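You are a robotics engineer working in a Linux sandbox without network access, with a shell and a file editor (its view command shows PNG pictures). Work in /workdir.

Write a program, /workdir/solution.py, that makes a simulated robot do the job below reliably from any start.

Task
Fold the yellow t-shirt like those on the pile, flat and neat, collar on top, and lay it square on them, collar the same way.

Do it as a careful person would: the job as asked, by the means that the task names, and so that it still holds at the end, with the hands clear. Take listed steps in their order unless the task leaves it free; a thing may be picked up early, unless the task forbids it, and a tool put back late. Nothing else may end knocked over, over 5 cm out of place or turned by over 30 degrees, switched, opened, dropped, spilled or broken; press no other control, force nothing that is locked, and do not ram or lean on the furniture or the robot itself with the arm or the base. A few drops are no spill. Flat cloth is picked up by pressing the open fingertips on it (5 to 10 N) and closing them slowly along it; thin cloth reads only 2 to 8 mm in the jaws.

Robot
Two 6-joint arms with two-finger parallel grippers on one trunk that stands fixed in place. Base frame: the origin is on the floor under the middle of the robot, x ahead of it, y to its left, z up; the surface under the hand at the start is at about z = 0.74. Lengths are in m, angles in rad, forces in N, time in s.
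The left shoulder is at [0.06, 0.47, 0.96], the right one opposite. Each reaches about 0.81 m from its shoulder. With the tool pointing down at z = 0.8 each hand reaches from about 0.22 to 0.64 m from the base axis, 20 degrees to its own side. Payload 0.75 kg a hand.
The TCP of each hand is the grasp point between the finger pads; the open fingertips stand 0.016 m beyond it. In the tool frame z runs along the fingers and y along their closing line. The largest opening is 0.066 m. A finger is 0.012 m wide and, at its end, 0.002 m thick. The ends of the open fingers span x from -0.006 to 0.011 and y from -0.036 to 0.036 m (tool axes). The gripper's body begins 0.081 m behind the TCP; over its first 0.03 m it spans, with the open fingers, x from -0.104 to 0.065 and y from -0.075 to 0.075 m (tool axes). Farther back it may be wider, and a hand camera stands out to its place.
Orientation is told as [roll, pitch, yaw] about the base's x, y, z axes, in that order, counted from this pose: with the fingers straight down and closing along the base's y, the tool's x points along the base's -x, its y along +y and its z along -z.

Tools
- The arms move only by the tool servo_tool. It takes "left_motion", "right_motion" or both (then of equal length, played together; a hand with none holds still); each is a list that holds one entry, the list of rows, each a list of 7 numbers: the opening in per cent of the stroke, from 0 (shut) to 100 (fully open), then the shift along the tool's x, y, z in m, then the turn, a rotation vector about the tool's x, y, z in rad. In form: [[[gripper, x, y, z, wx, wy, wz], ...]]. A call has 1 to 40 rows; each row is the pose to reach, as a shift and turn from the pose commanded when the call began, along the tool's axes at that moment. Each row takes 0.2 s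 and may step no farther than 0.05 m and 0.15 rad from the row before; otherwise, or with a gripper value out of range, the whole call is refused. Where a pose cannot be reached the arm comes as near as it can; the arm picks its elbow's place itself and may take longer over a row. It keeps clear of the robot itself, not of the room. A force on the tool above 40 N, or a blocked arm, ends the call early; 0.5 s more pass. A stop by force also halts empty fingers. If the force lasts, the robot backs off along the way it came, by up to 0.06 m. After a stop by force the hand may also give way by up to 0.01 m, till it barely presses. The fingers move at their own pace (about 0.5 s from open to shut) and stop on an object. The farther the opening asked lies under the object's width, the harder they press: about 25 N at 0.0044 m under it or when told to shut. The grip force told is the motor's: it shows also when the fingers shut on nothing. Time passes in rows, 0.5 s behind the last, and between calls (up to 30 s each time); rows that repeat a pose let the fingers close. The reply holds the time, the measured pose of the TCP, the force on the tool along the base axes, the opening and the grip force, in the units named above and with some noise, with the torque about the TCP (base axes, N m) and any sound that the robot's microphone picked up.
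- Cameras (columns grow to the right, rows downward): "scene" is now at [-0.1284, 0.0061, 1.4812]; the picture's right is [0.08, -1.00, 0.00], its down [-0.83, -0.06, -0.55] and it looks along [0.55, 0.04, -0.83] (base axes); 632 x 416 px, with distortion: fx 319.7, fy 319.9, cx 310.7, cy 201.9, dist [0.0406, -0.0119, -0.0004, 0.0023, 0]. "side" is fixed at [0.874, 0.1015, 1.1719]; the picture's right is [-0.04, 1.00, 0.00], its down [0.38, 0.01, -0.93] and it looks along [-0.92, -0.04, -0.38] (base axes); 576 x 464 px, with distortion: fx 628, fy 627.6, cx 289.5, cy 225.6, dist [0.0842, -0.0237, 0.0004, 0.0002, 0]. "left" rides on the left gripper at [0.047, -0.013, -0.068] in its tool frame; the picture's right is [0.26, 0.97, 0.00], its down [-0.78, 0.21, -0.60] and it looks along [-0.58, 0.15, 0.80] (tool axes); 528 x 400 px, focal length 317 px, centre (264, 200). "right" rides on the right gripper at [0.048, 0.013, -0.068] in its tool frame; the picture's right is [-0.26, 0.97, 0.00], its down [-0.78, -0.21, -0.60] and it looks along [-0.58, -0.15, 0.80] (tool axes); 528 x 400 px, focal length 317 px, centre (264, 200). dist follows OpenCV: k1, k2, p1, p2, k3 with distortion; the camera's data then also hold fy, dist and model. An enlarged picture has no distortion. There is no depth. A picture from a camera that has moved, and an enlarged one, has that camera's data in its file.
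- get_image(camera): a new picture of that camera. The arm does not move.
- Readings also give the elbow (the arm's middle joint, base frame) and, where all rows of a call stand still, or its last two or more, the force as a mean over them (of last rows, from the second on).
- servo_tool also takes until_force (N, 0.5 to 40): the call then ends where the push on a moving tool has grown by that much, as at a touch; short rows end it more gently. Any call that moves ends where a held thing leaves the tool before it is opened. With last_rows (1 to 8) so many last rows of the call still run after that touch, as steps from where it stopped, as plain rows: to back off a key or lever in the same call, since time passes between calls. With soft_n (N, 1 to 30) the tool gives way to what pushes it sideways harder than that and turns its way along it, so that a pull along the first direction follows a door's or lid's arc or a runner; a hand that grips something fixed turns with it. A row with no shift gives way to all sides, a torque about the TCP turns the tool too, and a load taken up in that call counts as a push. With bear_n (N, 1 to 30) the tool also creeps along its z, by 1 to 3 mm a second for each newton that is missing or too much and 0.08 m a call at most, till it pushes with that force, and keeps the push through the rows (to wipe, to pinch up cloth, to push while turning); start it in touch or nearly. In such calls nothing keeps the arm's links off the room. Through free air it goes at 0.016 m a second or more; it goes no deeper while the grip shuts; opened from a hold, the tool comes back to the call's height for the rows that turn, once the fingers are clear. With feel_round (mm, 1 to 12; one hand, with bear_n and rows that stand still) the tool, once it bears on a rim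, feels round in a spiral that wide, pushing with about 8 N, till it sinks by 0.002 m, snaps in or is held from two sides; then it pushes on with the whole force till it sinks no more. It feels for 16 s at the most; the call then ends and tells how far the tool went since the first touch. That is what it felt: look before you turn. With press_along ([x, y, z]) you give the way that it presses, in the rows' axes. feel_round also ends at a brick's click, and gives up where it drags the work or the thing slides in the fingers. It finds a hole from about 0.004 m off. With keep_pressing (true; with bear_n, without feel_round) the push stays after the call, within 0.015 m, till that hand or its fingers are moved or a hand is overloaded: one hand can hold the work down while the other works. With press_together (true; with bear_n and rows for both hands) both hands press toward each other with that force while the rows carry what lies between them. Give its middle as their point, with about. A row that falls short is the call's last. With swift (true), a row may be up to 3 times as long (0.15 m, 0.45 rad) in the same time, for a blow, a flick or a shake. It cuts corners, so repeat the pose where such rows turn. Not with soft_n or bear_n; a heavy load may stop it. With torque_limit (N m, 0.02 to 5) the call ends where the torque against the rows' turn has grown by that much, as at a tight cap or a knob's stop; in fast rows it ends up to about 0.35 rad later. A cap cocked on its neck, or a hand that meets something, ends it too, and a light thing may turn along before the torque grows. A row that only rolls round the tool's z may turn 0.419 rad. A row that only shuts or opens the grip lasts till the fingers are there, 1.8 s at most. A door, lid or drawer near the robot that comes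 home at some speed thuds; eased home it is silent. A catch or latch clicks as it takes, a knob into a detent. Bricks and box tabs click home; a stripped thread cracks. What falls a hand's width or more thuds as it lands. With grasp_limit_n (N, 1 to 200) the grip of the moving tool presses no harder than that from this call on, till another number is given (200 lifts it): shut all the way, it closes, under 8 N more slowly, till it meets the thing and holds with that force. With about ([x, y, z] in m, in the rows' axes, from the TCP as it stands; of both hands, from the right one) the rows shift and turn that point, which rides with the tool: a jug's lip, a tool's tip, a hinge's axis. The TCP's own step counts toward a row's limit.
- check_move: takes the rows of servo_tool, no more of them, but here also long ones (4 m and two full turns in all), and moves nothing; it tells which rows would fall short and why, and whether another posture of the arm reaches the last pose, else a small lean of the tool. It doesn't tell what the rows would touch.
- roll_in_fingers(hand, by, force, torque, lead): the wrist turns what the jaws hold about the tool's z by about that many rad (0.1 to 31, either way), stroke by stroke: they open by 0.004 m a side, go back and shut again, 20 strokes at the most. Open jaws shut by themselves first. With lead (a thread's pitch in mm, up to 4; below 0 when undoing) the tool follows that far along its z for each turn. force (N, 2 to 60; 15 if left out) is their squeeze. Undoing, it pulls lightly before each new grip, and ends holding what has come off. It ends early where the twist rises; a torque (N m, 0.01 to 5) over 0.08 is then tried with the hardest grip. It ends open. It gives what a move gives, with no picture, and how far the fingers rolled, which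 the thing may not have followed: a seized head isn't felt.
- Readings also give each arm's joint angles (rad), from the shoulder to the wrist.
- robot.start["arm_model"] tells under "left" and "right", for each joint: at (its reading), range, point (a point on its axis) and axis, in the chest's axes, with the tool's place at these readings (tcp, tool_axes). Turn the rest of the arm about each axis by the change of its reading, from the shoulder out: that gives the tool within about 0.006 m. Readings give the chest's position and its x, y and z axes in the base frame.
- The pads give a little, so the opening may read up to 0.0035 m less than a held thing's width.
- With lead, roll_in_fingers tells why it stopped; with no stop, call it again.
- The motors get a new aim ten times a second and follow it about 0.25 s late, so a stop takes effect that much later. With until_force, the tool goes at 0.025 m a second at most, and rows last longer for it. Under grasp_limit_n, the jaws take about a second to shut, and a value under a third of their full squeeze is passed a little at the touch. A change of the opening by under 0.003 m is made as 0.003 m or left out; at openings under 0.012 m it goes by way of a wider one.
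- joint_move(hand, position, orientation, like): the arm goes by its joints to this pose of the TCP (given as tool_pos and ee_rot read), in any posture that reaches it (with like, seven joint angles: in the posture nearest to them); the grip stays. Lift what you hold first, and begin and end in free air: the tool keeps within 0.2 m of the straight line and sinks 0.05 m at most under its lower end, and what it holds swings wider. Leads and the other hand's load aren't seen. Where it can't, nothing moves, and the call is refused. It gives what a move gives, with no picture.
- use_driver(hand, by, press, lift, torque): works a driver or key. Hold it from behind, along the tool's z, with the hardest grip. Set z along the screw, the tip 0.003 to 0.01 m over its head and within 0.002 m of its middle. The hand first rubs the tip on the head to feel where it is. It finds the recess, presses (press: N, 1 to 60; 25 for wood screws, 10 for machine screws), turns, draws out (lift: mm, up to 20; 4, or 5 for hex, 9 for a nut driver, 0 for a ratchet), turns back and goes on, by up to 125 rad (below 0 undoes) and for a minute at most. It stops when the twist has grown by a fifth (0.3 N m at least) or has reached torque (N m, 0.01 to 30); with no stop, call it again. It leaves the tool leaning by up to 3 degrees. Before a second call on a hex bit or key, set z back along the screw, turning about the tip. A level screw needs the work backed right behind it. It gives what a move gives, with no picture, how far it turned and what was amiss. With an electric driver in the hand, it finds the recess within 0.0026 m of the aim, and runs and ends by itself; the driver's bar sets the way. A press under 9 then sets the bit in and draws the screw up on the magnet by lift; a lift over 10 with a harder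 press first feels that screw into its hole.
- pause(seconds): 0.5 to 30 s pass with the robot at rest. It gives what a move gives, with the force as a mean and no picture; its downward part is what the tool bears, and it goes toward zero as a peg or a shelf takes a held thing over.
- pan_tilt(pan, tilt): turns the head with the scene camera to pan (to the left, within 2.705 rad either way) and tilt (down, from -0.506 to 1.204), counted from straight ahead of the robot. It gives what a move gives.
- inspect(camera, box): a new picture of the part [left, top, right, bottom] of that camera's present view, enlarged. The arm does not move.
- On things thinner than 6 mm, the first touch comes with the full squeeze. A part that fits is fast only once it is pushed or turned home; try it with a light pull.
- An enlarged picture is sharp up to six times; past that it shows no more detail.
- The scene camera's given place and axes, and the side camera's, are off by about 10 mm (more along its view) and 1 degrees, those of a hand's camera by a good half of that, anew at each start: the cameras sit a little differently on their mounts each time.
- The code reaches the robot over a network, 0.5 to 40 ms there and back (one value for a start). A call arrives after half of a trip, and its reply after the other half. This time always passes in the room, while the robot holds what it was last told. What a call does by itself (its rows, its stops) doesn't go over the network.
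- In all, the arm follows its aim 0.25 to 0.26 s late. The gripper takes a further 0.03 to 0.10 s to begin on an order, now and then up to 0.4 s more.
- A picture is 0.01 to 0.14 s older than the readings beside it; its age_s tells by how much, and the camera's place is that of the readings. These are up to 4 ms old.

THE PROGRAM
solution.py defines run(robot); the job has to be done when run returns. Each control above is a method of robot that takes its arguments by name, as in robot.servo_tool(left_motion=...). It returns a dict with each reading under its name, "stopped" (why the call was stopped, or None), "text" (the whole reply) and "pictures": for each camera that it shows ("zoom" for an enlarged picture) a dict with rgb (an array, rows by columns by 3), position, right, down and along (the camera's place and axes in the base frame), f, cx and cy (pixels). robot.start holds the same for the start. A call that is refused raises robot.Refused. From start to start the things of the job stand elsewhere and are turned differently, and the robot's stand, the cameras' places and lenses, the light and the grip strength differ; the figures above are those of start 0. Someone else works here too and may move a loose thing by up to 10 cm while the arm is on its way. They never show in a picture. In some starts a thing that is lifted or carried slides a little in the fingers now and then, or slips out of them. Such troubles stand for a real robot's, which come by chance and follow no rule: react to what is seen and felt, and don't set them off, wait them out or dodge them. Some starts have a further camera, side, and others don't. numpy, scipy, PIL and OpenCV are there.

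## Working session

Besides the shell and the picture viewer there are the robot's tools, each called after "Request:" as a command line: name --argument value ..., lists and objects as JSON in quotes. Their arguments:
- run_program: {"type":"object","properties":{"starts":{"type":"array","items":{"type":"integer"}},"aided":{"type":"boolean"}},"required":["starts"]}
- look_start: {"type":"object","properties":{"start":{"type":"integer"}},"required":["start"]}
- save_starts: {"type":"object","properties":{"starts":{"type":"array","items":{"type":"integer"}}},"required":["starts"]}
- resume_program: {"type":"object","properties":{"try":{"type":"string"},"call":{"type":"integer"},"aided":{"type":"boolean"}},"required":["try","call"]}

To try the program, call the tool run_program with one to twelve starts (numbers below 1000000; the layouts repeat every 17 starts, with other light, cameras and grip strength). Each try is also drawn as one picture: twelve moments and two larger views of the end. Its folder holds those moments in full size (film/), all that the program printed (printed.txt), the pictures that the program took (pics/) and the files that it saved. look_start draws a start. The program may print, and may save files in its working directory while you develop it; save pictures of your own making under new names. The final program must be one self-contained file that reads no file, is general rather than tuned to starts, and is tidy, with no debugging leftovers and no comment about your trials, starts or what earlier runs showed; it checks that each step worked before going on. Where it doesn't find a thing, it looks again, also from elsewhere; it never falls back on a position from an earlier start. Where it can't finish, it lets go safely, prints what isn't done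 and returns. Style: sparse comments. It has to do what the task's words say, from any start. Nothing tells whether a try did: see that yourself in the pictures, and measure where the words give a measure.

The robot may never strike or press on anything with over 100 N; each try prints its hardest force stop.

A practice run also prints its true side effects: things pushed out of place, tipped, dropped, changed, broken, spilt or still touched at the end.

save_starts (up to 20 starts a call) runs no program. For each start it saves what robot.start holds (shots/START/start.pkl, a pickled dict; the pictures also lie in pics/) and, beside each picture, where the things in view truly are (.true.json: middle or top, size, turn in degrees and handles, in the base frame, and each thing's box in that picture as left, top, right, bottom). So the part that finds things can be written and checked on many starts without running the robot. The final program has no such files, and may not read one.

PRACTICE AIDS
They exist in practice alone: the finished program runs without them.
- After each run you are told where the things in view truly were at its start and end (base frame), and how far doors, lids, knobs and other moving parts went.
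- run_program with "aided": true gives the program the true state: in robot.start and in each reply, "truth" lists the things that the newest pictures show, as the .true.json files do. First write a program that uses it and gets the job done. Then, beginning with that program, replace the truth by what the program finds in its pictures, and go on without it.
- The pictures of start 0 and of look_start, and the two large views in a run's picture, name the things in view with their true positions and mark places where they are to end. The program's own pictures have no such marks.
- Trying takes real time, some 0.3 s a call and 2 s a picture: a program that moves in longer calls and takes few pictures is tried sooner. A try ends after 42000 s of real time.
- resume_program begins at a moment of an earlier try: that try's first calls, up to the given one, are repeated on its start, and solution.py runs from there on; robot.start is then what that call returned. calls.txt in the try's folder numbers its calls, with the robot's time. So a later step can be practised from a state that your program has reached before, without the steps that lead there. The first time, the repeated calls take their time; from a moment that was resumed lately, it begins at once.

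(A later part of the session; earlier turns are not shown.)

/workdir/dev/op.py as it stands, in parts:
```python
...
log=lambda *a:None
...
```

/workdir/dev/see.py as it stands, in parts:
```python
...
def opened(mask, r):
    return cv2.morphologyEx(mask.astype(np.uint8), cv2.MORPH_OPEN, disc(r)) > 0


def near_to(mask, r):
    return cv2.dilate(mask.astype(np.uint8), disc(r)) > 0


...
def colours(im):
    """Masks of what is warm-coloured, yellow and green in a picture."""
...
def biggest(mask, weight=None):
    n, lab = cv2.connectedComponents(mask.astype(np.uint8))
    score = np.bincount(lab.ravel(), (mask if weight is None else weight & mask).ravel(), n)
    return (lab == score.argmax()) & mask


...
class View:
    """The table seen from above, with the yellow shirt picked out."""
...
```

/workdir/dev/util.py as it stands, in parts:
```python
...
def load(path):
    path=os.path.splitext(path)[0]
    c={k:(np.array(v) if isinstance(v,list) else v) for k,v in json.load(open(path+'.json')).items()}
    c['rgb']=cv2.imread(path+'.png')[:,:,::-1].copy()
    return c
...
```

Request:
run_program --starts '[137,138,140,142,144,145,146,147,148,149,150,152]' --aided true

```text
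start 137: the program ran to its end; ended at 325 s after 328 calls; force stops 0; side effects: none; picture: runs/030_start137/film.png
truly, at the start (base frame, m): yellow t-shirt middle [0.31, 0.058, 0.768], its own corners (two of the hem, then the upper outer ends) [[0.25, 0.085, 0.742], [0.266, -0.005, 0.742], [0.292, -0.037, 0.741], [0.278, 0.146, 0.741]], the middle of its top edge [0.406, 0.024, 0.742], 20% lying open; folded white t-shirt middle [0.41, -0.449, 0.771], turned -60.0 degrees
truly, at the end (base frame, m): yellow t-shirt middle [0.402, -0.457, 0.796], its own corners (two of the hem, then the upper outer ends) [[0.461, -0.431, 0.797], [0.47, -0.448, 0.8], [0.403, -0.462, 0.8], [0.413, -0.46, 0.786]], the middle of its top edge [0.505, -0.411, 0.788], 27% lying open; folded white t-shirt middle [0.408, -0.45, 0.771], turned -66.0 degrees; folded green t-shirt middle [0.403, -0.456, 0.75], turned -67.0 degrees
[ WARN:0@4203.383] global loadsave.cpp:1063 imwrite_ Unsupported depth image for selected encoder is fallbacked to CV_8U.
Done: the folded shirt lies on the pile.

start 138: the program ran to its end; ended at 287 s after 292 calls; force stops 0; side effects: none; picture: runs/030_start138/film.png
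truly, at the start (base frame, m): yellow t-shirt middle [0.432, 0.026, 0.768], its own corners (two of the hem, then the upper outer ends) [[0.381, 0.067, 0.742], [0.372, -0.024, 0.742], [0.389, -0.061, 0.741], [0.424, 0.119, 0.741]], the middle of its top edge [0.515, -0.033, 0.742], 21% lying open; folded white t-shirt middle [0.43, -0.359, 0.771], turned -68.0 degrees; folded green t-shirt middle [0.428, -0.356, 0.75], turned -70.0 degrees
truly, at the end (base frame, m): yellow t-shirt middle [0.418, -0.356, 0.795], its own corners (two of the hem, then the upper outer ends) [[0.518, -0.287, 0.799], [0.52, -0.369, 0.793], [0.414, -0.385, 0.793], [0.416, -0.386, 0.807]], the middle of its top edge [0.507, -0.309, 0.802], 26% lying open; folded white t-shirt middle [0.428, -0.351, 0.771], turned -74.0 degrees; folded green t-shirt middle [0.427, -0.349, 0.75], turned -74.0 degrees
[ WARN:0@4614.071] global loadsave.cpp:1063 imwrite_ Unsupported depth image for selected encoder is fallbacked to CV_8U.
Done: the folded shirt lies on the pile.

start 140: the program ran to its end; ended at 245 s after 280 calls; force stops 0; side effects: none; picture: runs/030_start140/film.png
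truly, at the start (base frame, m): yellow t-shirt middle [0.335, 0.037, 0.768], its own corners (two of the hem, then the upper outer ends) [[0.276, 0.066, 0.742], [0.288, -0.025, 0.742], [0.313, -0.057, 0.741], [0.307, 0.126, 0.741]], the middle of its top edge [0.429, -0.002, 0.742], 20% lying open; folded white t-shirt middle [0.412, -0.398, 0.771], turned -75.0 degrees; folded green t-shirt middle [0.411, -0.389, 0.75], turned -77.0 degrees
truly, at the end (base frame, m): yellow t-shirt middle [0.402, -0.401, 0.795], its own corners (two of the hem, then the upper outer ends) [[0.48, -0.367, 0.789], [0.49, -0.405, 0.792], [0.374, -0.452, 0.798], [0.359, -0.381, 0.787]], the middle of its top edge [0.506, -0.376, 0.788], 28% lying open; folded white t-shirt middle [0.407, -0.4, 0.771], turned -76.0 degrees; folded green t-shirt middle [0.409, -0.393, 0.75], turned -78.0 degrees
[ WARN:0@2020.532] global loadsave.cpp:1063 imwrite_ Unsupported depth image for selected encoder is fallbacked to CV_8U.
Done: the folded shirt lies on the pile.

start 142: the program ran to its end; ended at 612 s after 608 calls; force stops 0; side effects: none; picture: runs/030_start142/film.png
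truly, at the start (base frame, m): yellow t-shirt middle [0.37, 0.004, 0.768], its own corners (two of the hem, then the upper outer ends) [[0.32, 0.046, 0.742], [0.31, -0.045, 0.742], [0.326, -0.082, 0.741], [0.364, 0.097, 0.741]], the middle of its top edge [0.452, -0.056, 0.742], 21% lying open; folded white t-shirt middle [0.399, -0.386, 0.771], turned -114.0 degrees; folded green t-shirt middle [0.397, -0.377, 0.75], turned -116.0 degrees
truly, at the end (base frame, m): yellow t-shirt middle [0.392, -0.398, 0.794], its own corners (two of the hem, then the upper outer ends) [[0.466, -0.43, 0.791], [0.453, -0.457, 0.793], [0.368, -0.388, 0.789], [0.387, -0.418, 0.809]], the middle of its top edge [0.5, -0.424, 0.791], 29% lying open; folded white t-shirt middle [0.395, -0.392, 0.771], turned -110.0 degrees; folded green t-shirt middle [0.398, -0.393, 0.75], turned -111.0 degrees
[ WARN:0@3323.613] global loadsave.cpp:1063 imwrite_ Unsupported depth image for selected encoder is fallbacked to CV_8U.
Setback: the folded shirt is not square
Done: the folded shirt lies on the pile.

start 144: the program ran to its end; ended at 511 s after 546 calls; force stops 0; side effects: none; picture: runs/030_start144/film.png
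truly, at the start (base frame, m): yellow t-shirt middle [0.367, -0.008, 0.768], its own corners (two of the hem, then the upper outer ends) [[0.302, -0.014, 0.742], [0.361, -0.085, 0.742], [0.399, -0.099, 0.741], [0.296, 0.053, 0.741]], the middle of its top edge [0.468, 0.009, 0.742], 21% lying open; folded white t-shirt middle [0.512, -0.365, 0.771], turned -73.0 degrees; folded green t-shirt middle [0.51, -0.358, 0.75], turned -75.0 degrees
truly, at the end (base frame, m): yellow t-shirt middle [0.501, -0.376, 0.794], its own corners (two of the hem, then the upper outer ends) [[0.578, -0.322, 0.793], [0.579, -0.382, 0.79], [0.492, -0.413, 0.789], [0.484, -0.335, 0.795]], the middle of its top edge [0.608, -0.34, 0.783], 30% lying open; folded white t-shirt middle [0.511, -0.373, 0.771], turned -75.0 degrees; folded green t-shirt middle [0.524, -0.366, 0.75], turned -75.0 degrees
[ WARN:0@2114.761] global loadsave.cpp:1063 imwrite_ Unsupported depth image for selected encoder is fallbacked to CV_8U.
Setback: the folded shirt is not the size of the others
Done: the folded shirt lies on the pile.

start 145: the program ran to its end; ended at 202 s after 229 calls; force stops 0; side effects: none; picture: runs/030_start145/film.png
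truly, at the start (base frame, m): yellow t-shirt middle [0.437, 0.112, 0.768], its own corners (two of the hem, then the upper outer ends) [[0.377, 0.139, 0.742], [0.393, 0.048, 0.742], [0.42, 0.017, 0.741], [0.404, 0.2, 0.741]], the middle of its top edge [0.533, 0.079, 0.742], 20% lying open; folded white t-shirt middle [0.387, -0.295, 0.771], turned -65.0 degrees; folded green t-shirt middle [0.384, -0.294, 0.75], turned -68.0 degrees
truly, at the end (base frame, m): yellow t-shirt middle [0.384, -0.294, 0.794], its own corners (two of the hem, then the upper outer ends) [[0.472, -0.235, 0.796], [0.457, -0.286, 0.791], [0.356, -0.305, 0.787], [0.395, -0.325, 0.804]], the middle of its top edge [0.486, -0.252, 0.794], 28% lying open; folded white t-shirt middle [0.389, -0.293, 0.771], turned -71.0 degrees; folded green t-shirt middle [0.387, -0.291, 0.75], turned -73.0 degrees
[ WARN:0@1555.029] global loadsave.cpp:1063 imwrite_ Unsupported depth image for selected encoder is fallbacked to CV_8U.
Done: the folded shirt lies on the pile.

start 146: the program ran to its end; ended at 238 s after 268 calls; force stops 0; side effects: none; picture: runs/030_start146/film.png
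truly, at the start (base frame, m): yellow t-shirt middle [0.408, 0.106, 0.768], its own corners (two of the hem, then the upper outer ends) [[0.343, 0.097, 0.742], [0.405, 0.028, 0.742], [0.443, 0.016, 0.741], [0.335, 0.163, 0.741]], the middle of its top edge [0.508, 0.127, 0.742], 21% lying open; folded white t-shirt middle [0.506, -0.365, 0.771], turned -82.0 degrees; folded green t-shirt middle [0.506, -0.356, 0.75], turned -84.0 degrees
truly, at the end (base frame, m): yellow t-shirt middle [0.484, -0.382, 0.794], its own corners (two of the hem, then the upper outer ends) [[0.58, -0.307, 0.795], [0.577, -0.395, 0.792], [0.462, -0.425, 0.788], [0.508, -0.398, 0.798]], the middle of its top edge [0.587, -0.375, 0.791], 29% lying open; folded white t-shirt middle [0.494, -0.375, 0.771], turned -85.0 degrees; folded green t-shirt middle [0.509, -0.371, 0.75], turned -86.0 degrees
[ WARN:0@2101.369] global loadsave.cpp:1063 imwrite_ Unsupported depth image for selected encoder is fallbacked to CV_8U.
Done: the folded shirt lies on the pile.

start 147: the program ran to its end; ended at 356 s after 425 calls; force stops 1, the hardest at 40 N; side effects: kid pile was pushed out of place; picture: runs/030_start147/film.png
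truly, at the start (base frame, m): yellow t-shirt middle [0.479, 0.067, 0.768], its own corners (two of the hem, then the upper outer ends) [[0.414, 0.077, 0.742], [0.453, -0.006, 0.742], [0.486, -0.029, 0.741], [0.425, 0.144, 0.741]], the middle of its top edge [0.58, 0.058, 0.742], 20% lying open; folded white t-shirt middle [0.467, -0.392, 0.771], turned -119.0 degrees; folded green t-shirt middle [0.465, -0.384, 0.75], turned -121.0 degrees
truly, at the end (base frame, m): yellow t-shirt middle [0.533, -0.338, 0.795], its own corners (two of the hem, then the upper outer ends) [[0.56, -0.426, 0.794], [0.495, -0.43, 0.794], [0.493, -0.306, 0.791], [0.526, -0.362, 0.788]], the middle of its top edge [0.544, -0.427, 0.802], 25% lying open; folded white t-shirt middle [0.505, -0.334, 0.771], turned -169.0 degrees; folded green t-shirt middle [0.506, -0.339, 0.75], turned -170.0 degrees
[ WARN:0@2126.748] global loadsave.cpp:1063 imwrite_ Unsupported depth image for selected encoder is fallbacked to CV_8U.
Not quite done: the pile is not quite back in its place

start 148: the program ran to its end; ended at 230 s after 260 calls; force stops 0; side effects: none; picture: runs/030_start148/film.png
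truly, at the start (base frame, m): yellow t-shirt middle [0.42, 0.076, 0.768], its own corners (two of the hem, then the upper outer ends) [[0.355, 0.088, 0.742], [0.392, 0.004, 0.742], [0.425, -0.021, 0.741], [0.368, 0.154, 0.741]], the middle of its top edge [0.521, 0.065, 0.742], 20% lying open; folded white t-shirt middle [0.461, -0.359, 0.771], turned -88.0 degrees; folded green t-shirt middle [0.459, -0.355, 0.75], turned -90.0 degrees
truly, at the end (base frame, m): yellow t-shirt middle [0.45, -0.367, 0.794], its own corners (two of the hem, then the upper outer ends) [[0.544, -0.295, 0.79], [0.522, -0.371, 0.794], [0.491, -0.436, 0.794], [0.465, -0.404, 0.805]], the middle of its top edge [0.56, -0.343, 0.788], 28% lying open; folded white t-shirt middle [0.46, -0.367, 0.771], turned -86.0 degrees; folded green t-shirt middle [0.472, -0.363, 0.75], turned -87.0 degrees
[ WARN:0@2111.896] global loadsave.cpp:1063 imwrite_ Unsupported depth image for selected encoder is fallbacked to CV_8U.
Done: the folded shirt lies on the pile.

start 149: the program ran to its end; ended at 241 s after 274 calls; force stops 0; side effects: none; picture: runs/030_start149/film.png
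truly, at the start (base frame, m): yellow t-shirt middle [0.43, 0.149, 0.768], its own corners (two of the hem, then the upper outer ends) [[0.367, 0.166, 0.742], [0.397, 0.079, 0.742], [0.427, 0.052, 0.741], [0.385, 0.231, 0.741]], the middle of its top edge [0.53, 0.13, 0.742], 20% lying open; folded white t-shirt middle [0.503, -0.381, 0.771], turned -113.0 degrees; folded green t-shirt middle [0.501, -0.372, 0.75], turned -115.0 degrees
truly, at the end (base frame, m): yellow t-shirt middle [0.49, -0.37, 0.795], its own corners (two of the hem, then the upper outer ends) [[0.586, -0.368, 0.794], [0.553, -0.422, 0.798], [0.455, -0.406, 0.787], [0.501, -0.394, 0.799]], the middle of its top edge [0.6, -0.386, 0.784], 28% lying open; folded white t-shirt middle [0.503, -0.367, 0.771], turned -106.0 degrees; folded green t-shirt middle [0.512, -0.372, 0.75], turned -107.0 degrees
[ WARN:0@1601.573] global loadsave.cpp:1063 imwrite_ Unsupported depth image for selected encoder is fallbacked to CV_8U.
Done: the folded shirt lies on the pile.

start 150: the program ran to its end; ended at 211 s after 231 calls; force stops 0; side effects: none; picture: runs/030_start150/film.png
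truly, at the start (base frame, m): yellow t-shirt middle [0.363, 0.149, 0.768], its own corners (two of the hem, then the upper outer ends) [[0.304, 0.177, 0.742], [0.317, 0.086, 0.742], [0.342, 0.054, 0.741], [0.334, 0.237, 0.741]], the middle of its top edge [0.458, 0.111, 0.742], 20% lying open; folded white t-shirt middle [0.406, -0.255, 0.771], turned -57.0 degrees; folded green t-shirt middle [0.402, -0.256, 0.75], turned -59.0 degrees
truly, at the end (base frame, m): yellow t-shirt middle [0.399, -0.255, 0.795], its own corners (two of the hem, then the upper outer ends) [[0.473, -0.178, 0.79], [0.461, -0.228, 0.799], [0.379, -0.29, 0.787], [0.429, -0.285, 0.804]], the middle of its top edge [0.493, -0.199, 0.787], 27% lying open; folded white t-shirt middle [0.405, -0.253, 0.771], turned -61.0 degrees; folded green t-shirt middle [0.403, -0.258, 0.75], turned -62.0 degrees
[ WARN:0@1645.977] global loadsave.cpp:1063 imwrite_ Unsupported depth image for selected encoder is fallbacked to CV_8U.
Done: the folded shirt lies on the pile.

start 152: the program ran to its end; ended at 350 s after 354 calls; force stops 0; side effects: none; picture: runs/030_start152/film.png
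truly, at the start (base frame, m): yellow t-shirt middle [0.478, 0.121, 0.768], its own corners (two of the hem, then the upper outer ends) [[0.421, 0.152, 0.742], [0.43, 0.061, 0.742], [0.454, 0.028, 0.741], [0.453, 0.211, 0.741]], the middle of its top edge [0.571, 0.079, 0.742], 20% lying open; folded white t-shirt middle [0.46, -0.297, 0.771], turned -101.0 degrees; folded green t-shirt middle [0.459, -0.297, 0.75], turned -103.0 degrees
truly, at the end (base frame, m): yellow t-shirt middle [0.461, -0.3, 0.795], its own corners (two of the hem, then the upper outer ends) [[0.556, -0.281, 0.797], [0.535, -0.355, 0.797], [0.465, -0.3, 0.795], [0.467, -0.332, 0.802]], the middle of its top edge [0.574, -0.318, 0.783], 28% lying open; folded white t-shirt middle [0.468, -0.3, 0.771], turned -99.0 degrees; folded green t-shirt middle [0.479, -0.308, 0.75], turned -99.0 degrees
[ WARN:0@4936.631] global loadsave.cpp:1063 imwrite_ Unsupported depth image for selected encoder is fallbacked to CV_8U.
Done: the folded shirt lies on the pile.
```

```bash
cd /workdir/runs; grep -E "pile at|  push |JAM|level|SETBACK|PILE MOVED|on pile|PAT|STOP|FLIPPED|bundle \[" 030_start147/log.txt | sed 's/np.float64//g' | cut -c1-200
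```

```text
   bundle [0.616 0.005] 2 [0.221 0.185] fill 0.892 out [(0.001), (0.003)] leaf 63 [ 0.015 -0.01 ]
   bundle [0.616 0.005] 2 [0.221 0.185] fill 0.892 out [(0.001), (0.003)] leaf 63 [ 0.015 -0.01 ]
   bundle [0.616 0.005] 2 [0.221 0.185] fill 0.892 out [(0.001), (0.003)] leaf 63 [ 0.015 -0.01 ]
pile at [ 0.464 -0.388] -29 goal [ 0.351 -0.002] 2 {'left': 0.0, 'right': 0.0}
   push right side 180.0 aside -0.037 slip 0.07 to (0.321-0.346j) -8.0 cost 0.013 0.016 0.16
   level 0.7457 risen 0.7419
pile at [ 0.318 -0.34 ] -13 goal [ 0.351 -0.002] 2 {'left': 0.0, 'right': (-0.04249999999999998)}
   push right side 90.0 aside -0.015 slip 0.05 to (0.352+0.003j) -3.0 cost 0.015 0.002 0.33
   level 0.7486 risen 0.7478
pile at [0.348 0.005] 4 goal [ 0.351 -0.002] 2 {'left': 0.0, 'right': (0.016249999999999876)}
   bundle [0.616 0.005] 2 [0.221 0.186] fill 0.894 out [(0.001), (0.005)] leaf 66 [ 0.015 -0.01 ]
   bundle [0.349 0.001] 0 [0.214 0.198] fill 0.879 out [(0.002), (0.004)] leaf 71 [ 0.    -0.008]
   bundle [0.349 0.001] 0 [0.214 0.198] fill 0.879 out [(0.002), (0.004)] leaf 71 [ 0.    -0.008]
   bundle [0.349 0.001] 0 [0.214 0.198] fill 0.879 out [(0.002), (0.004)] leaf 71 [ 0.    -0.008]
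on pile [ 0.    -0.004] -4 edges [[0.009, -0.006], [-0.005, -0.001]]
PAT
   bundle [0.348 0.002] 6 [0.221 0.195] fill 0.868 out [(0.002), (0.007)] leaf 73 [-0.003 -0.009]
   bundle [0.348 0.003] 7 [0.222 0.196] fill 0.859 out [(0.002), (0.008)] leaf 74 [-0.003 -0.01 ]
pile at [0.348 0.006] 5 goal [ 0.464 -0.388] -29 {'left': 0.0, 'right': (0.016249999999999876)}
   push left side -90.0 aside -0.027 slip 0.09 to (0.414-0.225j) 19.0 cost 0.014 0.072 0.58
   level 0.7537 risen 0.7525
   bundle [ 0.428 -0.215] 22 [0.224 0.182] fill 0.872 out [(0.002), (0.008)] leaf 76 [-0.005 -0.028]
pile at [ 0.427 -0.212] 19 goal [ 0.464 -0.388] -29 {'left': (0.004999999999999893), 'right': (0.016249999999999876)}
   push right side -90.0 aside 0.03 slip -0.05 to (0.432-0.463j) -17.0 cost 0.015 0.012 0.45
   level 0.7449 risen 0.7454
   bundle [ 0.403 -0.456] -21 [0.149 0.195] fill 0.92 out [(0.004), (0.002)] leaf 87 [ 0.04  -0.017]
pile at [ 0.404 -0.454] -23 goal [ 0.464 -0.388] -29 {'left': (0.004999999999999893), 'right': (-0.03375000000000039)}
   push right side 90.0 aside 0.034 slip -0.08 to (0.452-0.377j) -33.0 cost 0.011 0.008 0.45
   level 0.7496 risen 0.7466
   bundle [ 0.432 -0.403] -2 [0.149 0.25 ] fill 0.659 out [(0.032), (0.04)] leaf 10 [ 0.05  -0.007]
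pile at [ 0.432 -0.4  ] -4 goal [ 0.464 -0.388] -29 {'left': (0.004999999999999893), 'right': (0.041249999999999606)}
   push right side -90.0 aside 0.013 slip 0.02 to (0.422-0.49j) -12.0 cost 0.01 0.013 0.45
   level 0.7458 risen 0.7429
   bundle [ 0.436 -0.492] -27 [0.144 0.194] fill 0.791 out [(0.001), (0.008)] leaf 11 [ 0.035 -0.005]
pile at [ 0.438 -0.49 ] -29 goal [ 0.464 -0.388] -29 {'left': (0.004999999999999893), 'right': (-0.03375000000000039)}
   push right side 90.0 aside -0.016 slip 0.07 to (0.48-0.393j) -26.0 cost 0.011 0.007 0.45
   level 0.7498 risen 0.746
   bundle [ 0.476 -0.392] -10 [0.14  0.221] fill 0.687 out [(0.008), (0.018)] leaf 0 
pile at [ 0.477 -0.389] -13 goal [ 0.464 -0.388] -29 {'left': (0.004999999999999893), 'right': (0.041249999999999606)}
   push right side 90.0 aside 0.032 slip 0.02 to (0.488-0.346j) -20.0 cost 0.01 0.011 0.45
   level 0.7495 risen 0.7467
   bundle [ 0.487 -0.379] -3 [0.149 0.252] fill 0.65 out [(0.035), (0.043)] leaf 1 [ 0.051 -0.002]
pile at [ 0.488 -0.377] -5 goal [ 0.464 -0.388] -29 {'left': (0.004999999999999893), 'right': (0.041249999999999606)}
   push right side 90.0 aside 0.028 slip 0.06 to (0.492-0.332j) -13.0 cost 0.011 0.026 0.45
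   level 0.7502 risen 0.7467
   bundle [ 0.498 -0.345] -16 [0.148 0.252] fill 0.649 out [(0.034), (0.049)] leaf 0 
pile at [ 0.499 -0.342] -18 goal [ 0.464 -0.388] -29 {'left': (0.004999999999999893), 'right': (0.041249999999999606)}
   push right side -90.0 aside 0.034 slip -0.05 to (0.475-0.397j) -26.0 cost 0.01 0.005 0.16
   level 0.7449 risen 0.7409
   bundle [ 0.475 -0.421] -19 [0.157 0.251] fill 0.659 out [(0.031), (0.048)] leaf 25 [0.053 0.003]
pile at [ 0.476 -0.419] -21 goal [ 0.464 -0.388] -29 {'left': (0.004999999999999893), 'right': (0.041249999999999606)}
   push right side 180.0 aside 0.042 slip -0.08 to (0.45-0.405j) -26.0 cost 0.01 0.013 0.16
PUSH SETBACK the fingers came down on the pile
   bundle [ 0.545 -0.447] -64 [0.23  0.191] fill 0.812 out [(0.01), (0.005)] leaf 58 [-0.002  0.011]
pile at [ 0.548 -0.446] -67 goal [ 0.464 -0.388] -29 {'left': (0.004999999999999893), 'right': (0.041249999999999606)}
   push right side 180.0 aside 0.006 slip -0.03 to (0.504-0.334j) -67.0 cost 0.011 0.054 0.16
   level 0.7456 risen 0.7419
   bundle [ 0.517 -0.332] -75 [0.227 0.19 ] fill 0.828 out [(0.007), (0.007)] leaf 49 [-0.008  0.018]
pile at [ 0.52  -0.332] -77 goal [ 0.464 -0.388] -29 {'left': (0.004999999999999893), 'right': (-0.03375000000000039)}
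   push right side 0.0 aside -0.008 slip -0.03 to (0.523-0.346j) -77.0 cost 0.008 0.061 0.45
   level 0.7447 risen 0.7418
   bundle [ 0.526 -0.36 ] -79 [0.226 0.192] fill 0.823 out [(0.008), (0.008)] leaf 50 [-0.009  0.019]
pile at [ 0.528 -0.36 ] -82 goal [ 0.464 -0.388] -29 {'left': (0.004999999999999893), 'right': (-0.03375000000000039)}
   push right side 180.0 aside -0.022 slip 0.04 to (0.525-0.345j) -80.0 cost 0.009 0.063 0.45
   level 0.7471 risen 0.7432
   bundle [ 0.478 -0.309] -122 [0.245 0.15 ] fill 0.652 out [(0.004), (0.031)] leaf 0 
pile at [ 0.48  -0.311] -124 goal [ 0.464 -0.388] -29 {'left': (0.004999999999999893), 'right': (-0.03375000000000039)}
   push right side -90.0 aside -0.018 slip 0.0 to (0.468-0.303j) -123.0 cost 0.008 0.07 0.16
TOUCH STOP t=352.1 real=7032 stopped in row 3 (right hand): the force on the tool passed its limit at 40 N (the readings are from after the stop); the commanded pose is now the measured one 
PUSH SETBACK the fingers came down on the pile
   bundle [ 0.48  -0.321] -113 [0.235 0.13 ] fill 0.703 out [(0.001), (0.019)] leaf 0 
```

```bash
cd /workdir/runs; python3 - <<'E'
import json,glob,re,numpy as np
for d in sorted(glob.glob('/workdir/runs/030_start*')):
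    L=open(d+'/log.txt').read().split('\n'); i=L.index('PAT')
    b=[l.split()[0] for l in L[:i] if re.match(r'v\d+_bundle',l)][-1]; a=[l.split()[0] for l in L[i:] if re.match(r'v\d+_bundle',l)]
    T=[json.load(open(f'{d}/{f}.json'))['truth'] for f in (b,a[0],a[-1])]
    sh=lambda k:re.sub(r'np.float64|[()\[\],]','',re.search(r'\] -?\d+ (.*) leaf',k)[1]).replace('fill ','').replace('out ','')
    F=[float(re.search(r'F \[(.*?)\]',L[k+j])[1].split(',')[2]) for k in range(i,len(L)) if L[k].startswith('pat t') for j in (1,2)]
    print(d[-3:],['%.3f'%(t['top_z']-0.782) for t in T],[t['centre'][2] for t in T],'|',sh([k for k in L[:i] if k.startswith('   bundle')][-1]),'|',sh([k for k in L[i:] if k.startswith('   bundle')][0]),F)
E
cd ../dev; python3 op.py 030 330 137 138 140 142 144 145 146 147 148 149 150 152
```

```text
137 ['0.043', '0.038', '0.038'] [0.799, 0.796, 0.796] | 0.219 0.188 0.905 0.002 0.002 | 0.225 0.19  0.905 0.004 0.005 [4.8, 3.9, 4.2, 4.1, 4.9, 4.4]
138 ['0.040', '0.036', '0.036'] [0.797, 0.795, 0.795] | 0.217 0.187 0.892 0.002 0.004 | 0.221 0.19  0.895 0.004 0.002 [5.5, 5.5, 5.4, 5.0, 5.4, 3.3]
140 ['0.038', '0.031', '0.033'] [0.797, 0.795, 0.795] | 0.226 0.207 0.875 0.005 0.006 | 0.226 0.208 0.891 0.004 0.006 [4.2, 5.3, 5.2, 5.2, 3.4, 4.3]
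142 ['0.040', '0.037', '0.037'] [0.796, 0.794, 0.794] | 0.224 0.206 0.899 0.002 0.0 | 0.222 0.21  0.912 0.003 0.003 [6.9, 4.5, 7.8, 5.2, 7.0, 4.9]
144 ['0.039', '0.034', '0.034'] [0.796, 0.794, 0.794] | 0.221 0.206 0.91 0.003 0.002 | 0.224 0.206 0.924 0.003 0.002 [3.7, 5.8, 5.2, 3.7, 3.3, 5.2]
145 ['0.041', '0.031', '0.035'] [0.796, 0.794, 0.794] | 0.218 0.197 0.906 0.002 0.003 | 0.22  0.203 0.9 0.003 0.004 [6.4, 5.0, 5.5, 4.4, 4.4, 4.8]
146 ['0.037', '0.032', '0.032'] [0.796, 0.794, 0.794] | 0.221 0.205 0.908 0.004 0.003 | 0.226 0.204 0.917 0.002 0.001 [4.6, 4.0, 3.4, 4.9, 4.0, 4.9]
147 ['0.040', '0.035', '0.049'] [0.797, 0.795, 0.795] | 0.214 0.198 0.879 0.002 0.004 | 0.221 0.195 0.868 0.002 0.007 [5.1, 4.8, 4.7, 4.6, 3.8, 3.8]
148 ['0.041', '0.038', '0.038'] [0.796, 0.794, 0.794] | 0.224 0.195 0.892 0.003 0.006 | 0.227 0.194 0.905 0.002 0.002 [4.7, 4.0, 4.7, 5.2, 3.6, 3.9]
149 ['0.041', '0.033', '0.033'] [0.796, 0.795, 0.795] | 0.22  0.192 0.905 0.002 0.0 | 0.225 0.195 0.897 0.002 0.004 [4.8, 4.5, 4.4, 4.6, 3.6, 4.2]
150 ['0.042', '0.035', '0.035'] [0.797, 0.795, 0.795] | 0.223 0.194 0.882 0.005 0.001 | 0.223 0.195 0.895 0.003 0.003 [6.2, 5.9, 6.0, 4.3, 6.7, 4.4]
152 ['0.040', '0.034', '0.034'] [0.796, 0.795, 0.795] | 0.22  0.202 0.881 0.002 0.004 | 0.225 0.201 0.89 0.002 0.004 [4.5, 3.4, 4.1, 4.3, 4.4, 3.6]
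```

View /workdir/dev/s.png

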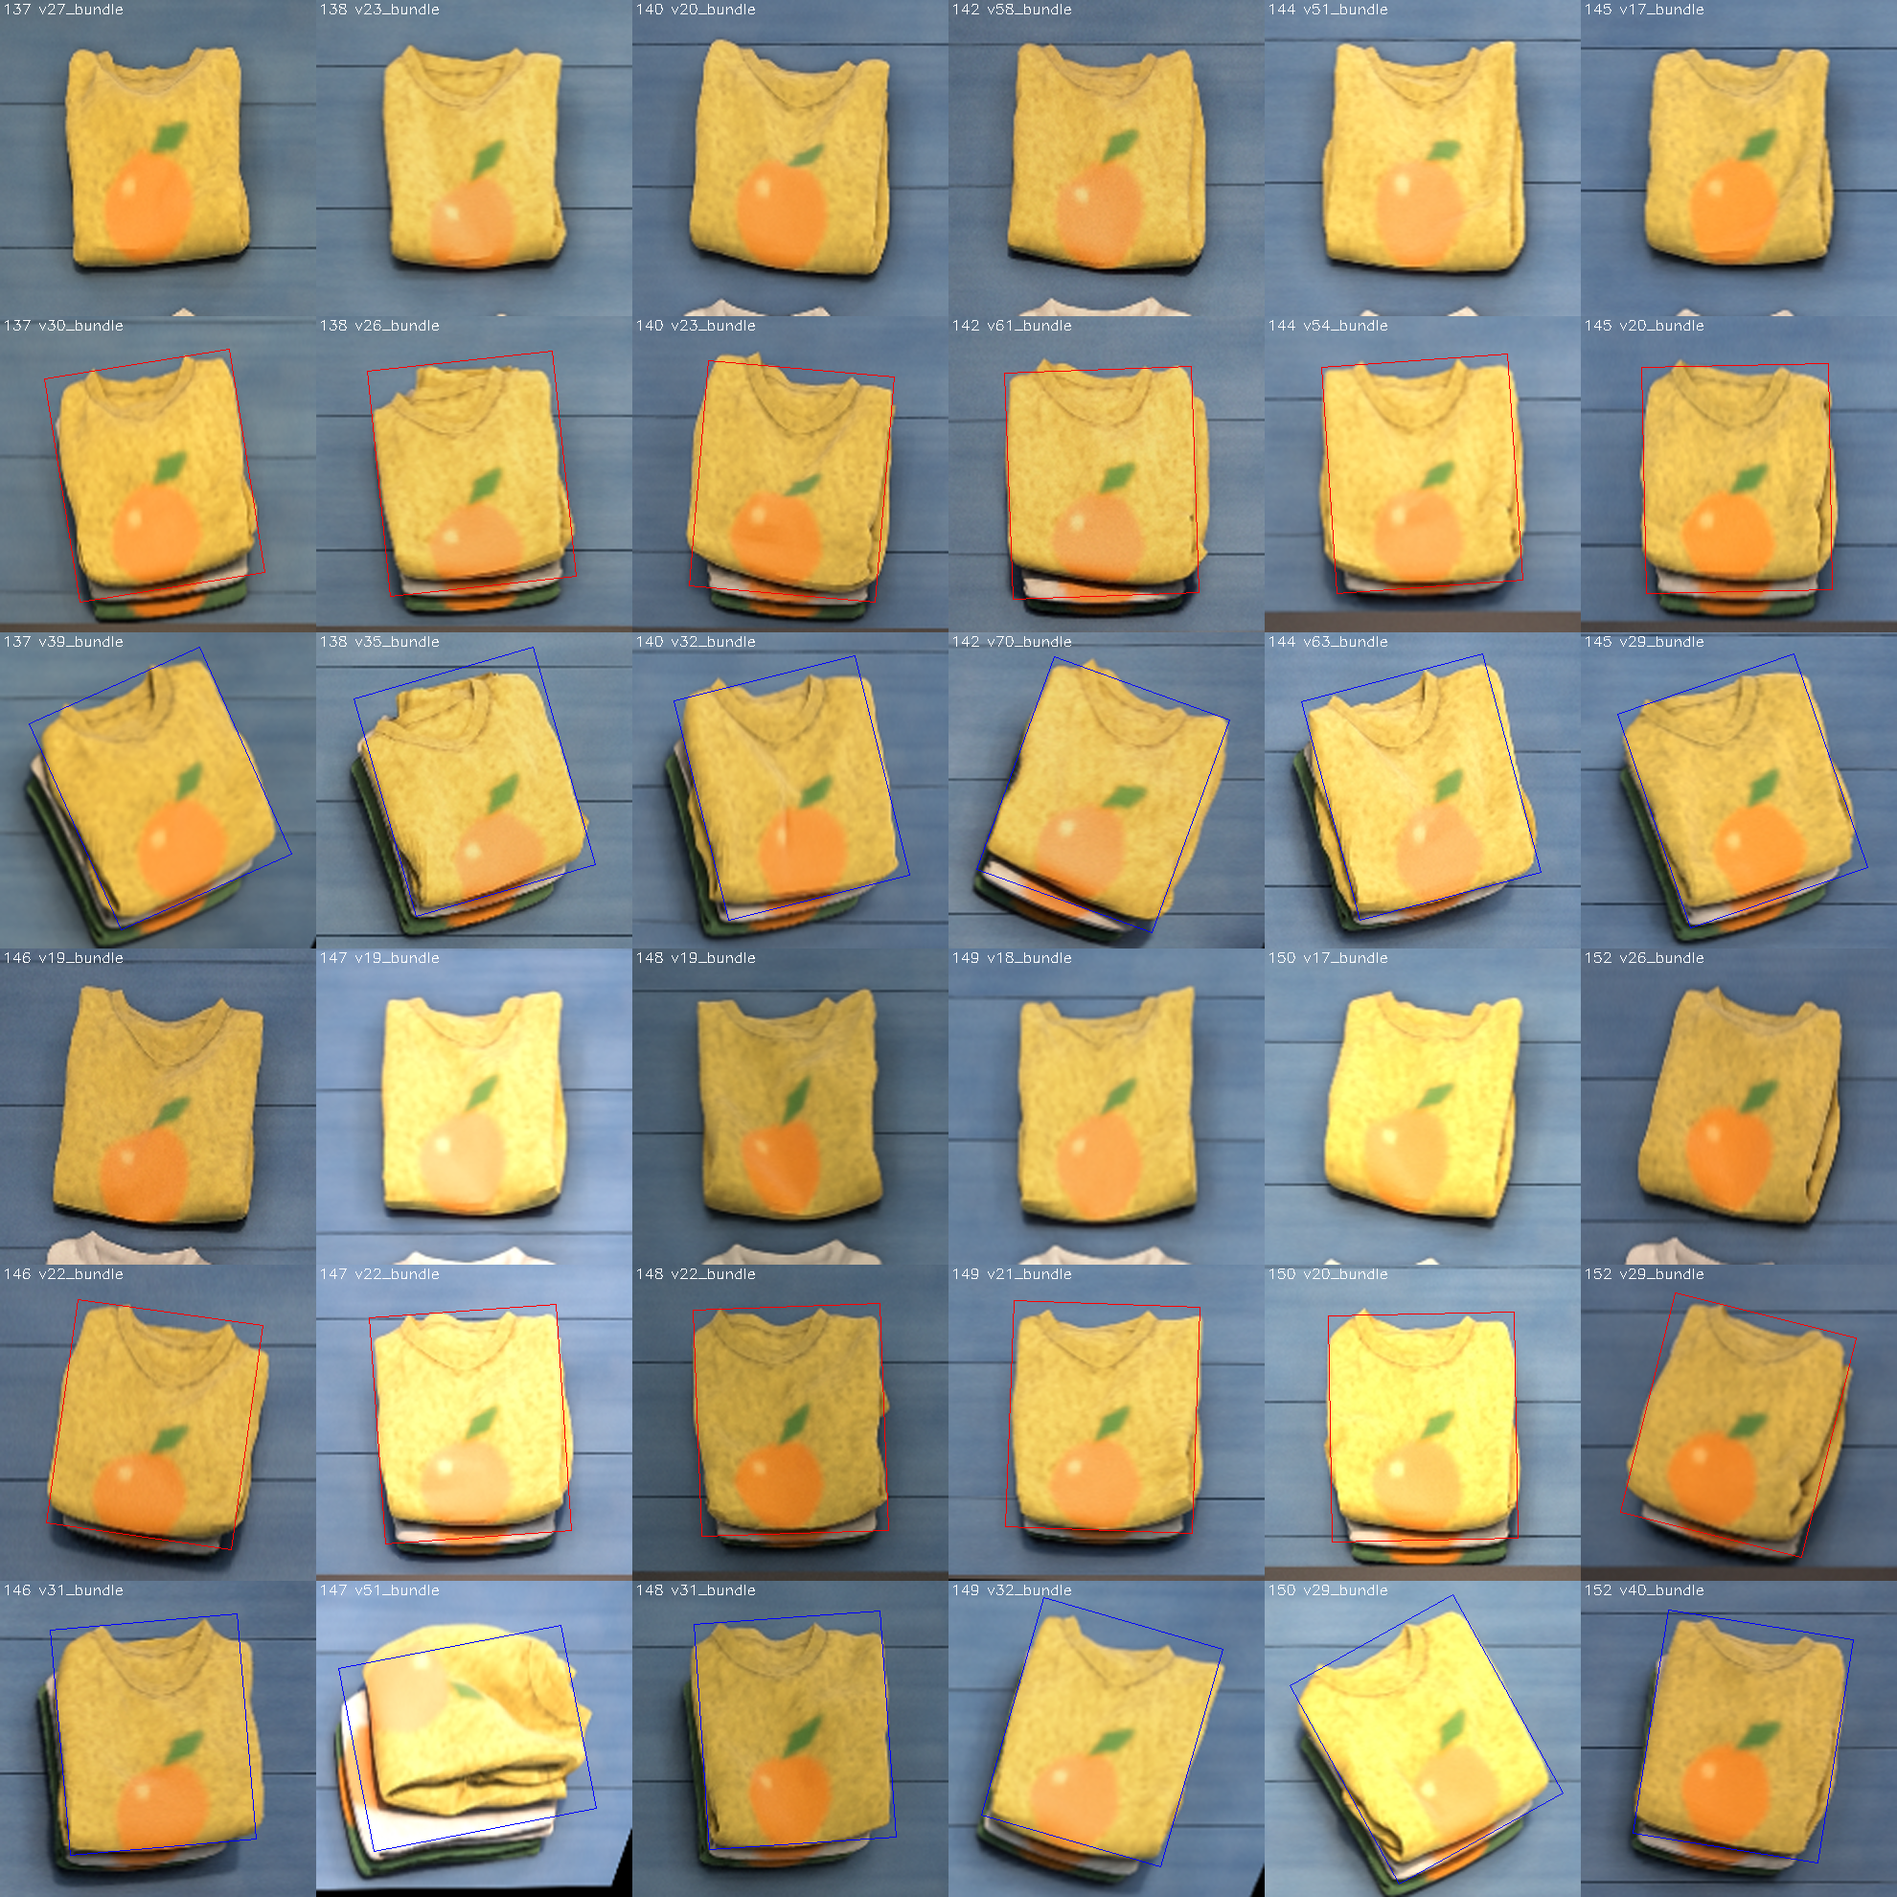

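```bash
cd /workdir/runs/030_start147; python3 - <<'E'
import cv2,glob,numpy as np,re
L=open('log.txt').read().split('\n'); i=L.index('PAT')
a=[l.split()[0] for l in L[i:] if re.match(r'v\d+_bundle',l)]
ims=[]
for f in a[1:9]:
    im=cv2.imread(f+'_raw.png')[130:390,400:700]; cv2.putText(im,f,(4,18),0,.5,(255,255,255),1); ims.append(cv2.resize(im,(450,390)))
fs=sorted(glob.glob('pics/*_scene.png'))[-13:-9]
for f in fs: ims.append(cv2.resize(cv2.imread(f)[60:330,320:632],(450,390)))
cv2.imwrite('/workdir/dev/s2.png',np.vstack([np.hstack(ims[i:i+4]) for i in (0,4,8)]))
E
```

```text
(no output)
```

View /workdir/dev/s2.png

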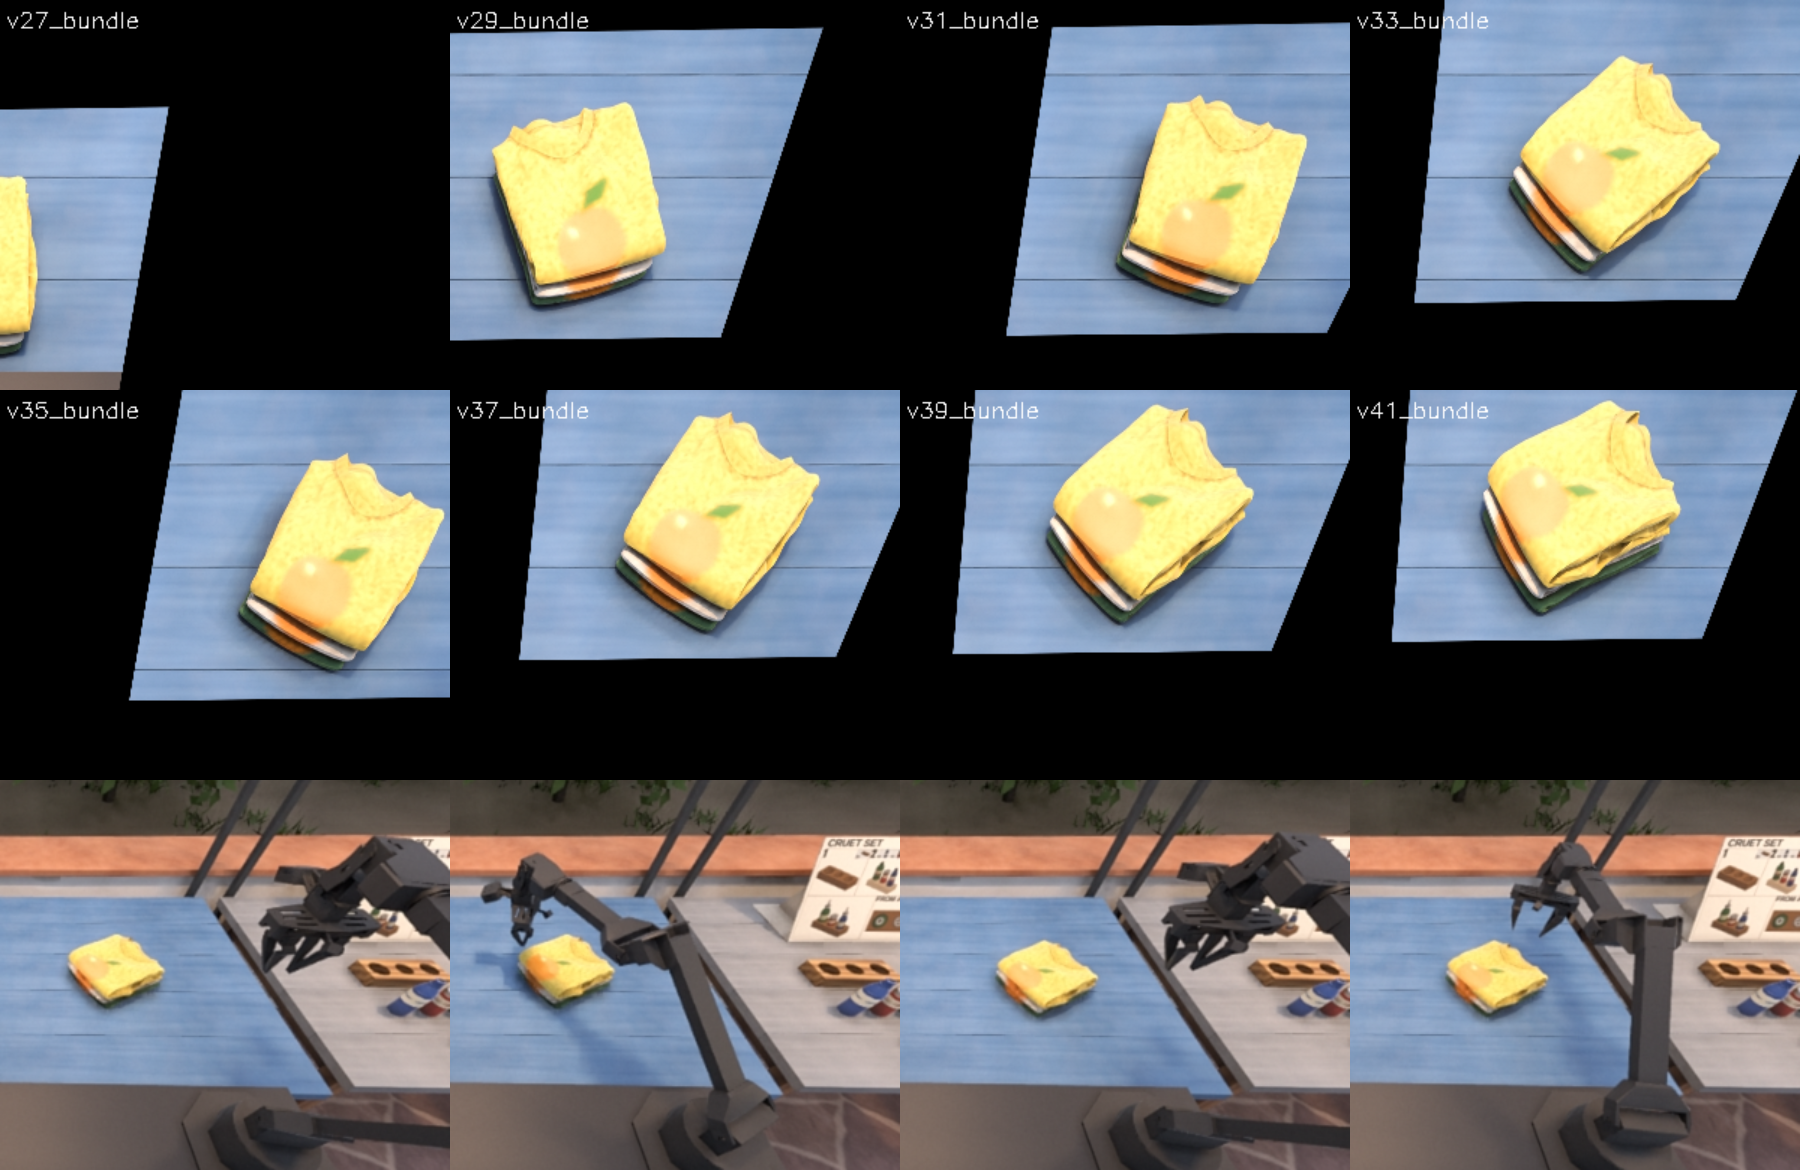

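```bash
cd /workdir/dev; cat > col.py <<'E'
from big import *
import glob
rows=[]
for d in sorted(glob.glob('/workdir/runs/02[468]_start*')+glob.glob('/workdir/runs/030_start*')):
    out=[]
    for f in sorted(glob.glob(d+'/v*_raw.png')):
        im=cv2.imread(f)[:,:,::-1].astype(np.float32); r,g,b=np.moveaxis(cv2.GaussianBlur(im,(0,0),0.8)+1,-1,0); ch=3*((r+g)/2-b)/(r+g+b)
        m=biggest(opened((ch>0.2)&(r+g+b>200)&(g>0.7*r)&(g<1.04*r),3)); m=~near_to(~m,4)
        if m.sum()<500: continue
        out.append((np.percentile(ch[m],3),np.median(ch[m]),np.percentile((g/r)[m],97),np.median(im[m],0),f.split('/')[-1][:-8]))
    if out: o=min(out,key=lambda o:o[0]); rows.append((o[0],d[14:],*o[1:],max(o[2] for o in out)))
for r in sorted(rows,key=lambda r:r[0])[:14]: print('%.2f %s med %.2f g/r %.3f %s %s  max g/r %.3f'%r)
print(len(rows), sorted(round(r[-1],3) for r in rows)[-8:])
im=cv2.imread('/workdir/runs/030_start147/v33_bundle_raw.png')[:,:,::-1].astype(np.float32)
v=View(im,np.ones(im.shape[:2],bool)); r,g,b=np.moveaxis(cv2.GaussianBlur(im,(0,0),0.8)+1,-1,0); ch=3*((r+g)/2-b)/(r+g+b)
c=lambda x:cv2.resize(x[150:330,470:680],None,fx=3,fy=3,interpolation=cv2.INTER_NEAREST)
g3=lambda x:np.dstack([np.clip(x,0,255).astype(np.uint8)]*3)
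cv2.imwrite('s.png',np.vstack([np.hstack([c(im[:,:,::-1].astype(np.uint8)),c(g3(ch*300)),c(g3((g/r-0.5)*400))]),np.hstack([c(g3(colours(im)[0]*255)),c(g3(v.yellow*255)),c(g3(v.mask*255))])]))
E
timeout 550 python3 col.py
```

```text
0.22 028_start119 med 0.58 g/r 0.950 [253. 218. 112.] v06_fold_flap  max g/r 0.954
0.22 026_start102 med 0.79 g/r 0.849 [223. 178.  74.] v03_spread  max g/r 0.875
0.22 028_start131 med 0.79 g/r 0.840 [231. 182.  77.] v36_spread  max g/r 0.876
0.39 030_start147 med 0.51 g/r 0.999 [255. 236. 141.] v50_bundle  max g/r 1.000
0.43 024_start81 med 0.51 g/r 0.994 [254. 241. 138.] v32_bundle  max g/r 0.999
0.43 024_start65 med 0.54 g/r 1.002 [254. 254. 136.] v16_bundle  max g/r 1.003
0.45 024_start74 med 0.58 g/r 1.000 [255. 243. 128.] v28_bundle  max g/r 1.000
0.46 024_start76 med 0.55 g/r 0.972 [253. 231. 128.] v30_bundle  max g/r 0.972
0.48 024_start71 med 0.61 g/r 0.972 [254. 227. 118.] v32_bundle  max g/r 0.972
0.53 026_start101 med 0.60 g/r 0.912 [240. 208. 111.] v15_bundle  max g/r 0.917
0.53 024_start73 med 0.67 g/r 0.853 [219. 182.  90.] v17_bundle  max g/r 0.858
0.53 024_start78 med 0.67 g/r 0.887 [228. 195.  96.] v32_bundle  max g/r 0.896
0.53 030_start144 med 0.63 g/r 0.910 [254. 217. 110.] v63_bundle  max g/r 0.911
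0.54 030_start150 med 0.63 g/r 1.000 [255. 247. 118.] v29_bundle  max g/r 1.000
48 [np.float32(0.954), np.float32(0.972), np.float32(0.972), np.float32(0.999), np.float32(1.0), np.float32(1.0), np.float32(1.0), np.float32(1.003)]
```

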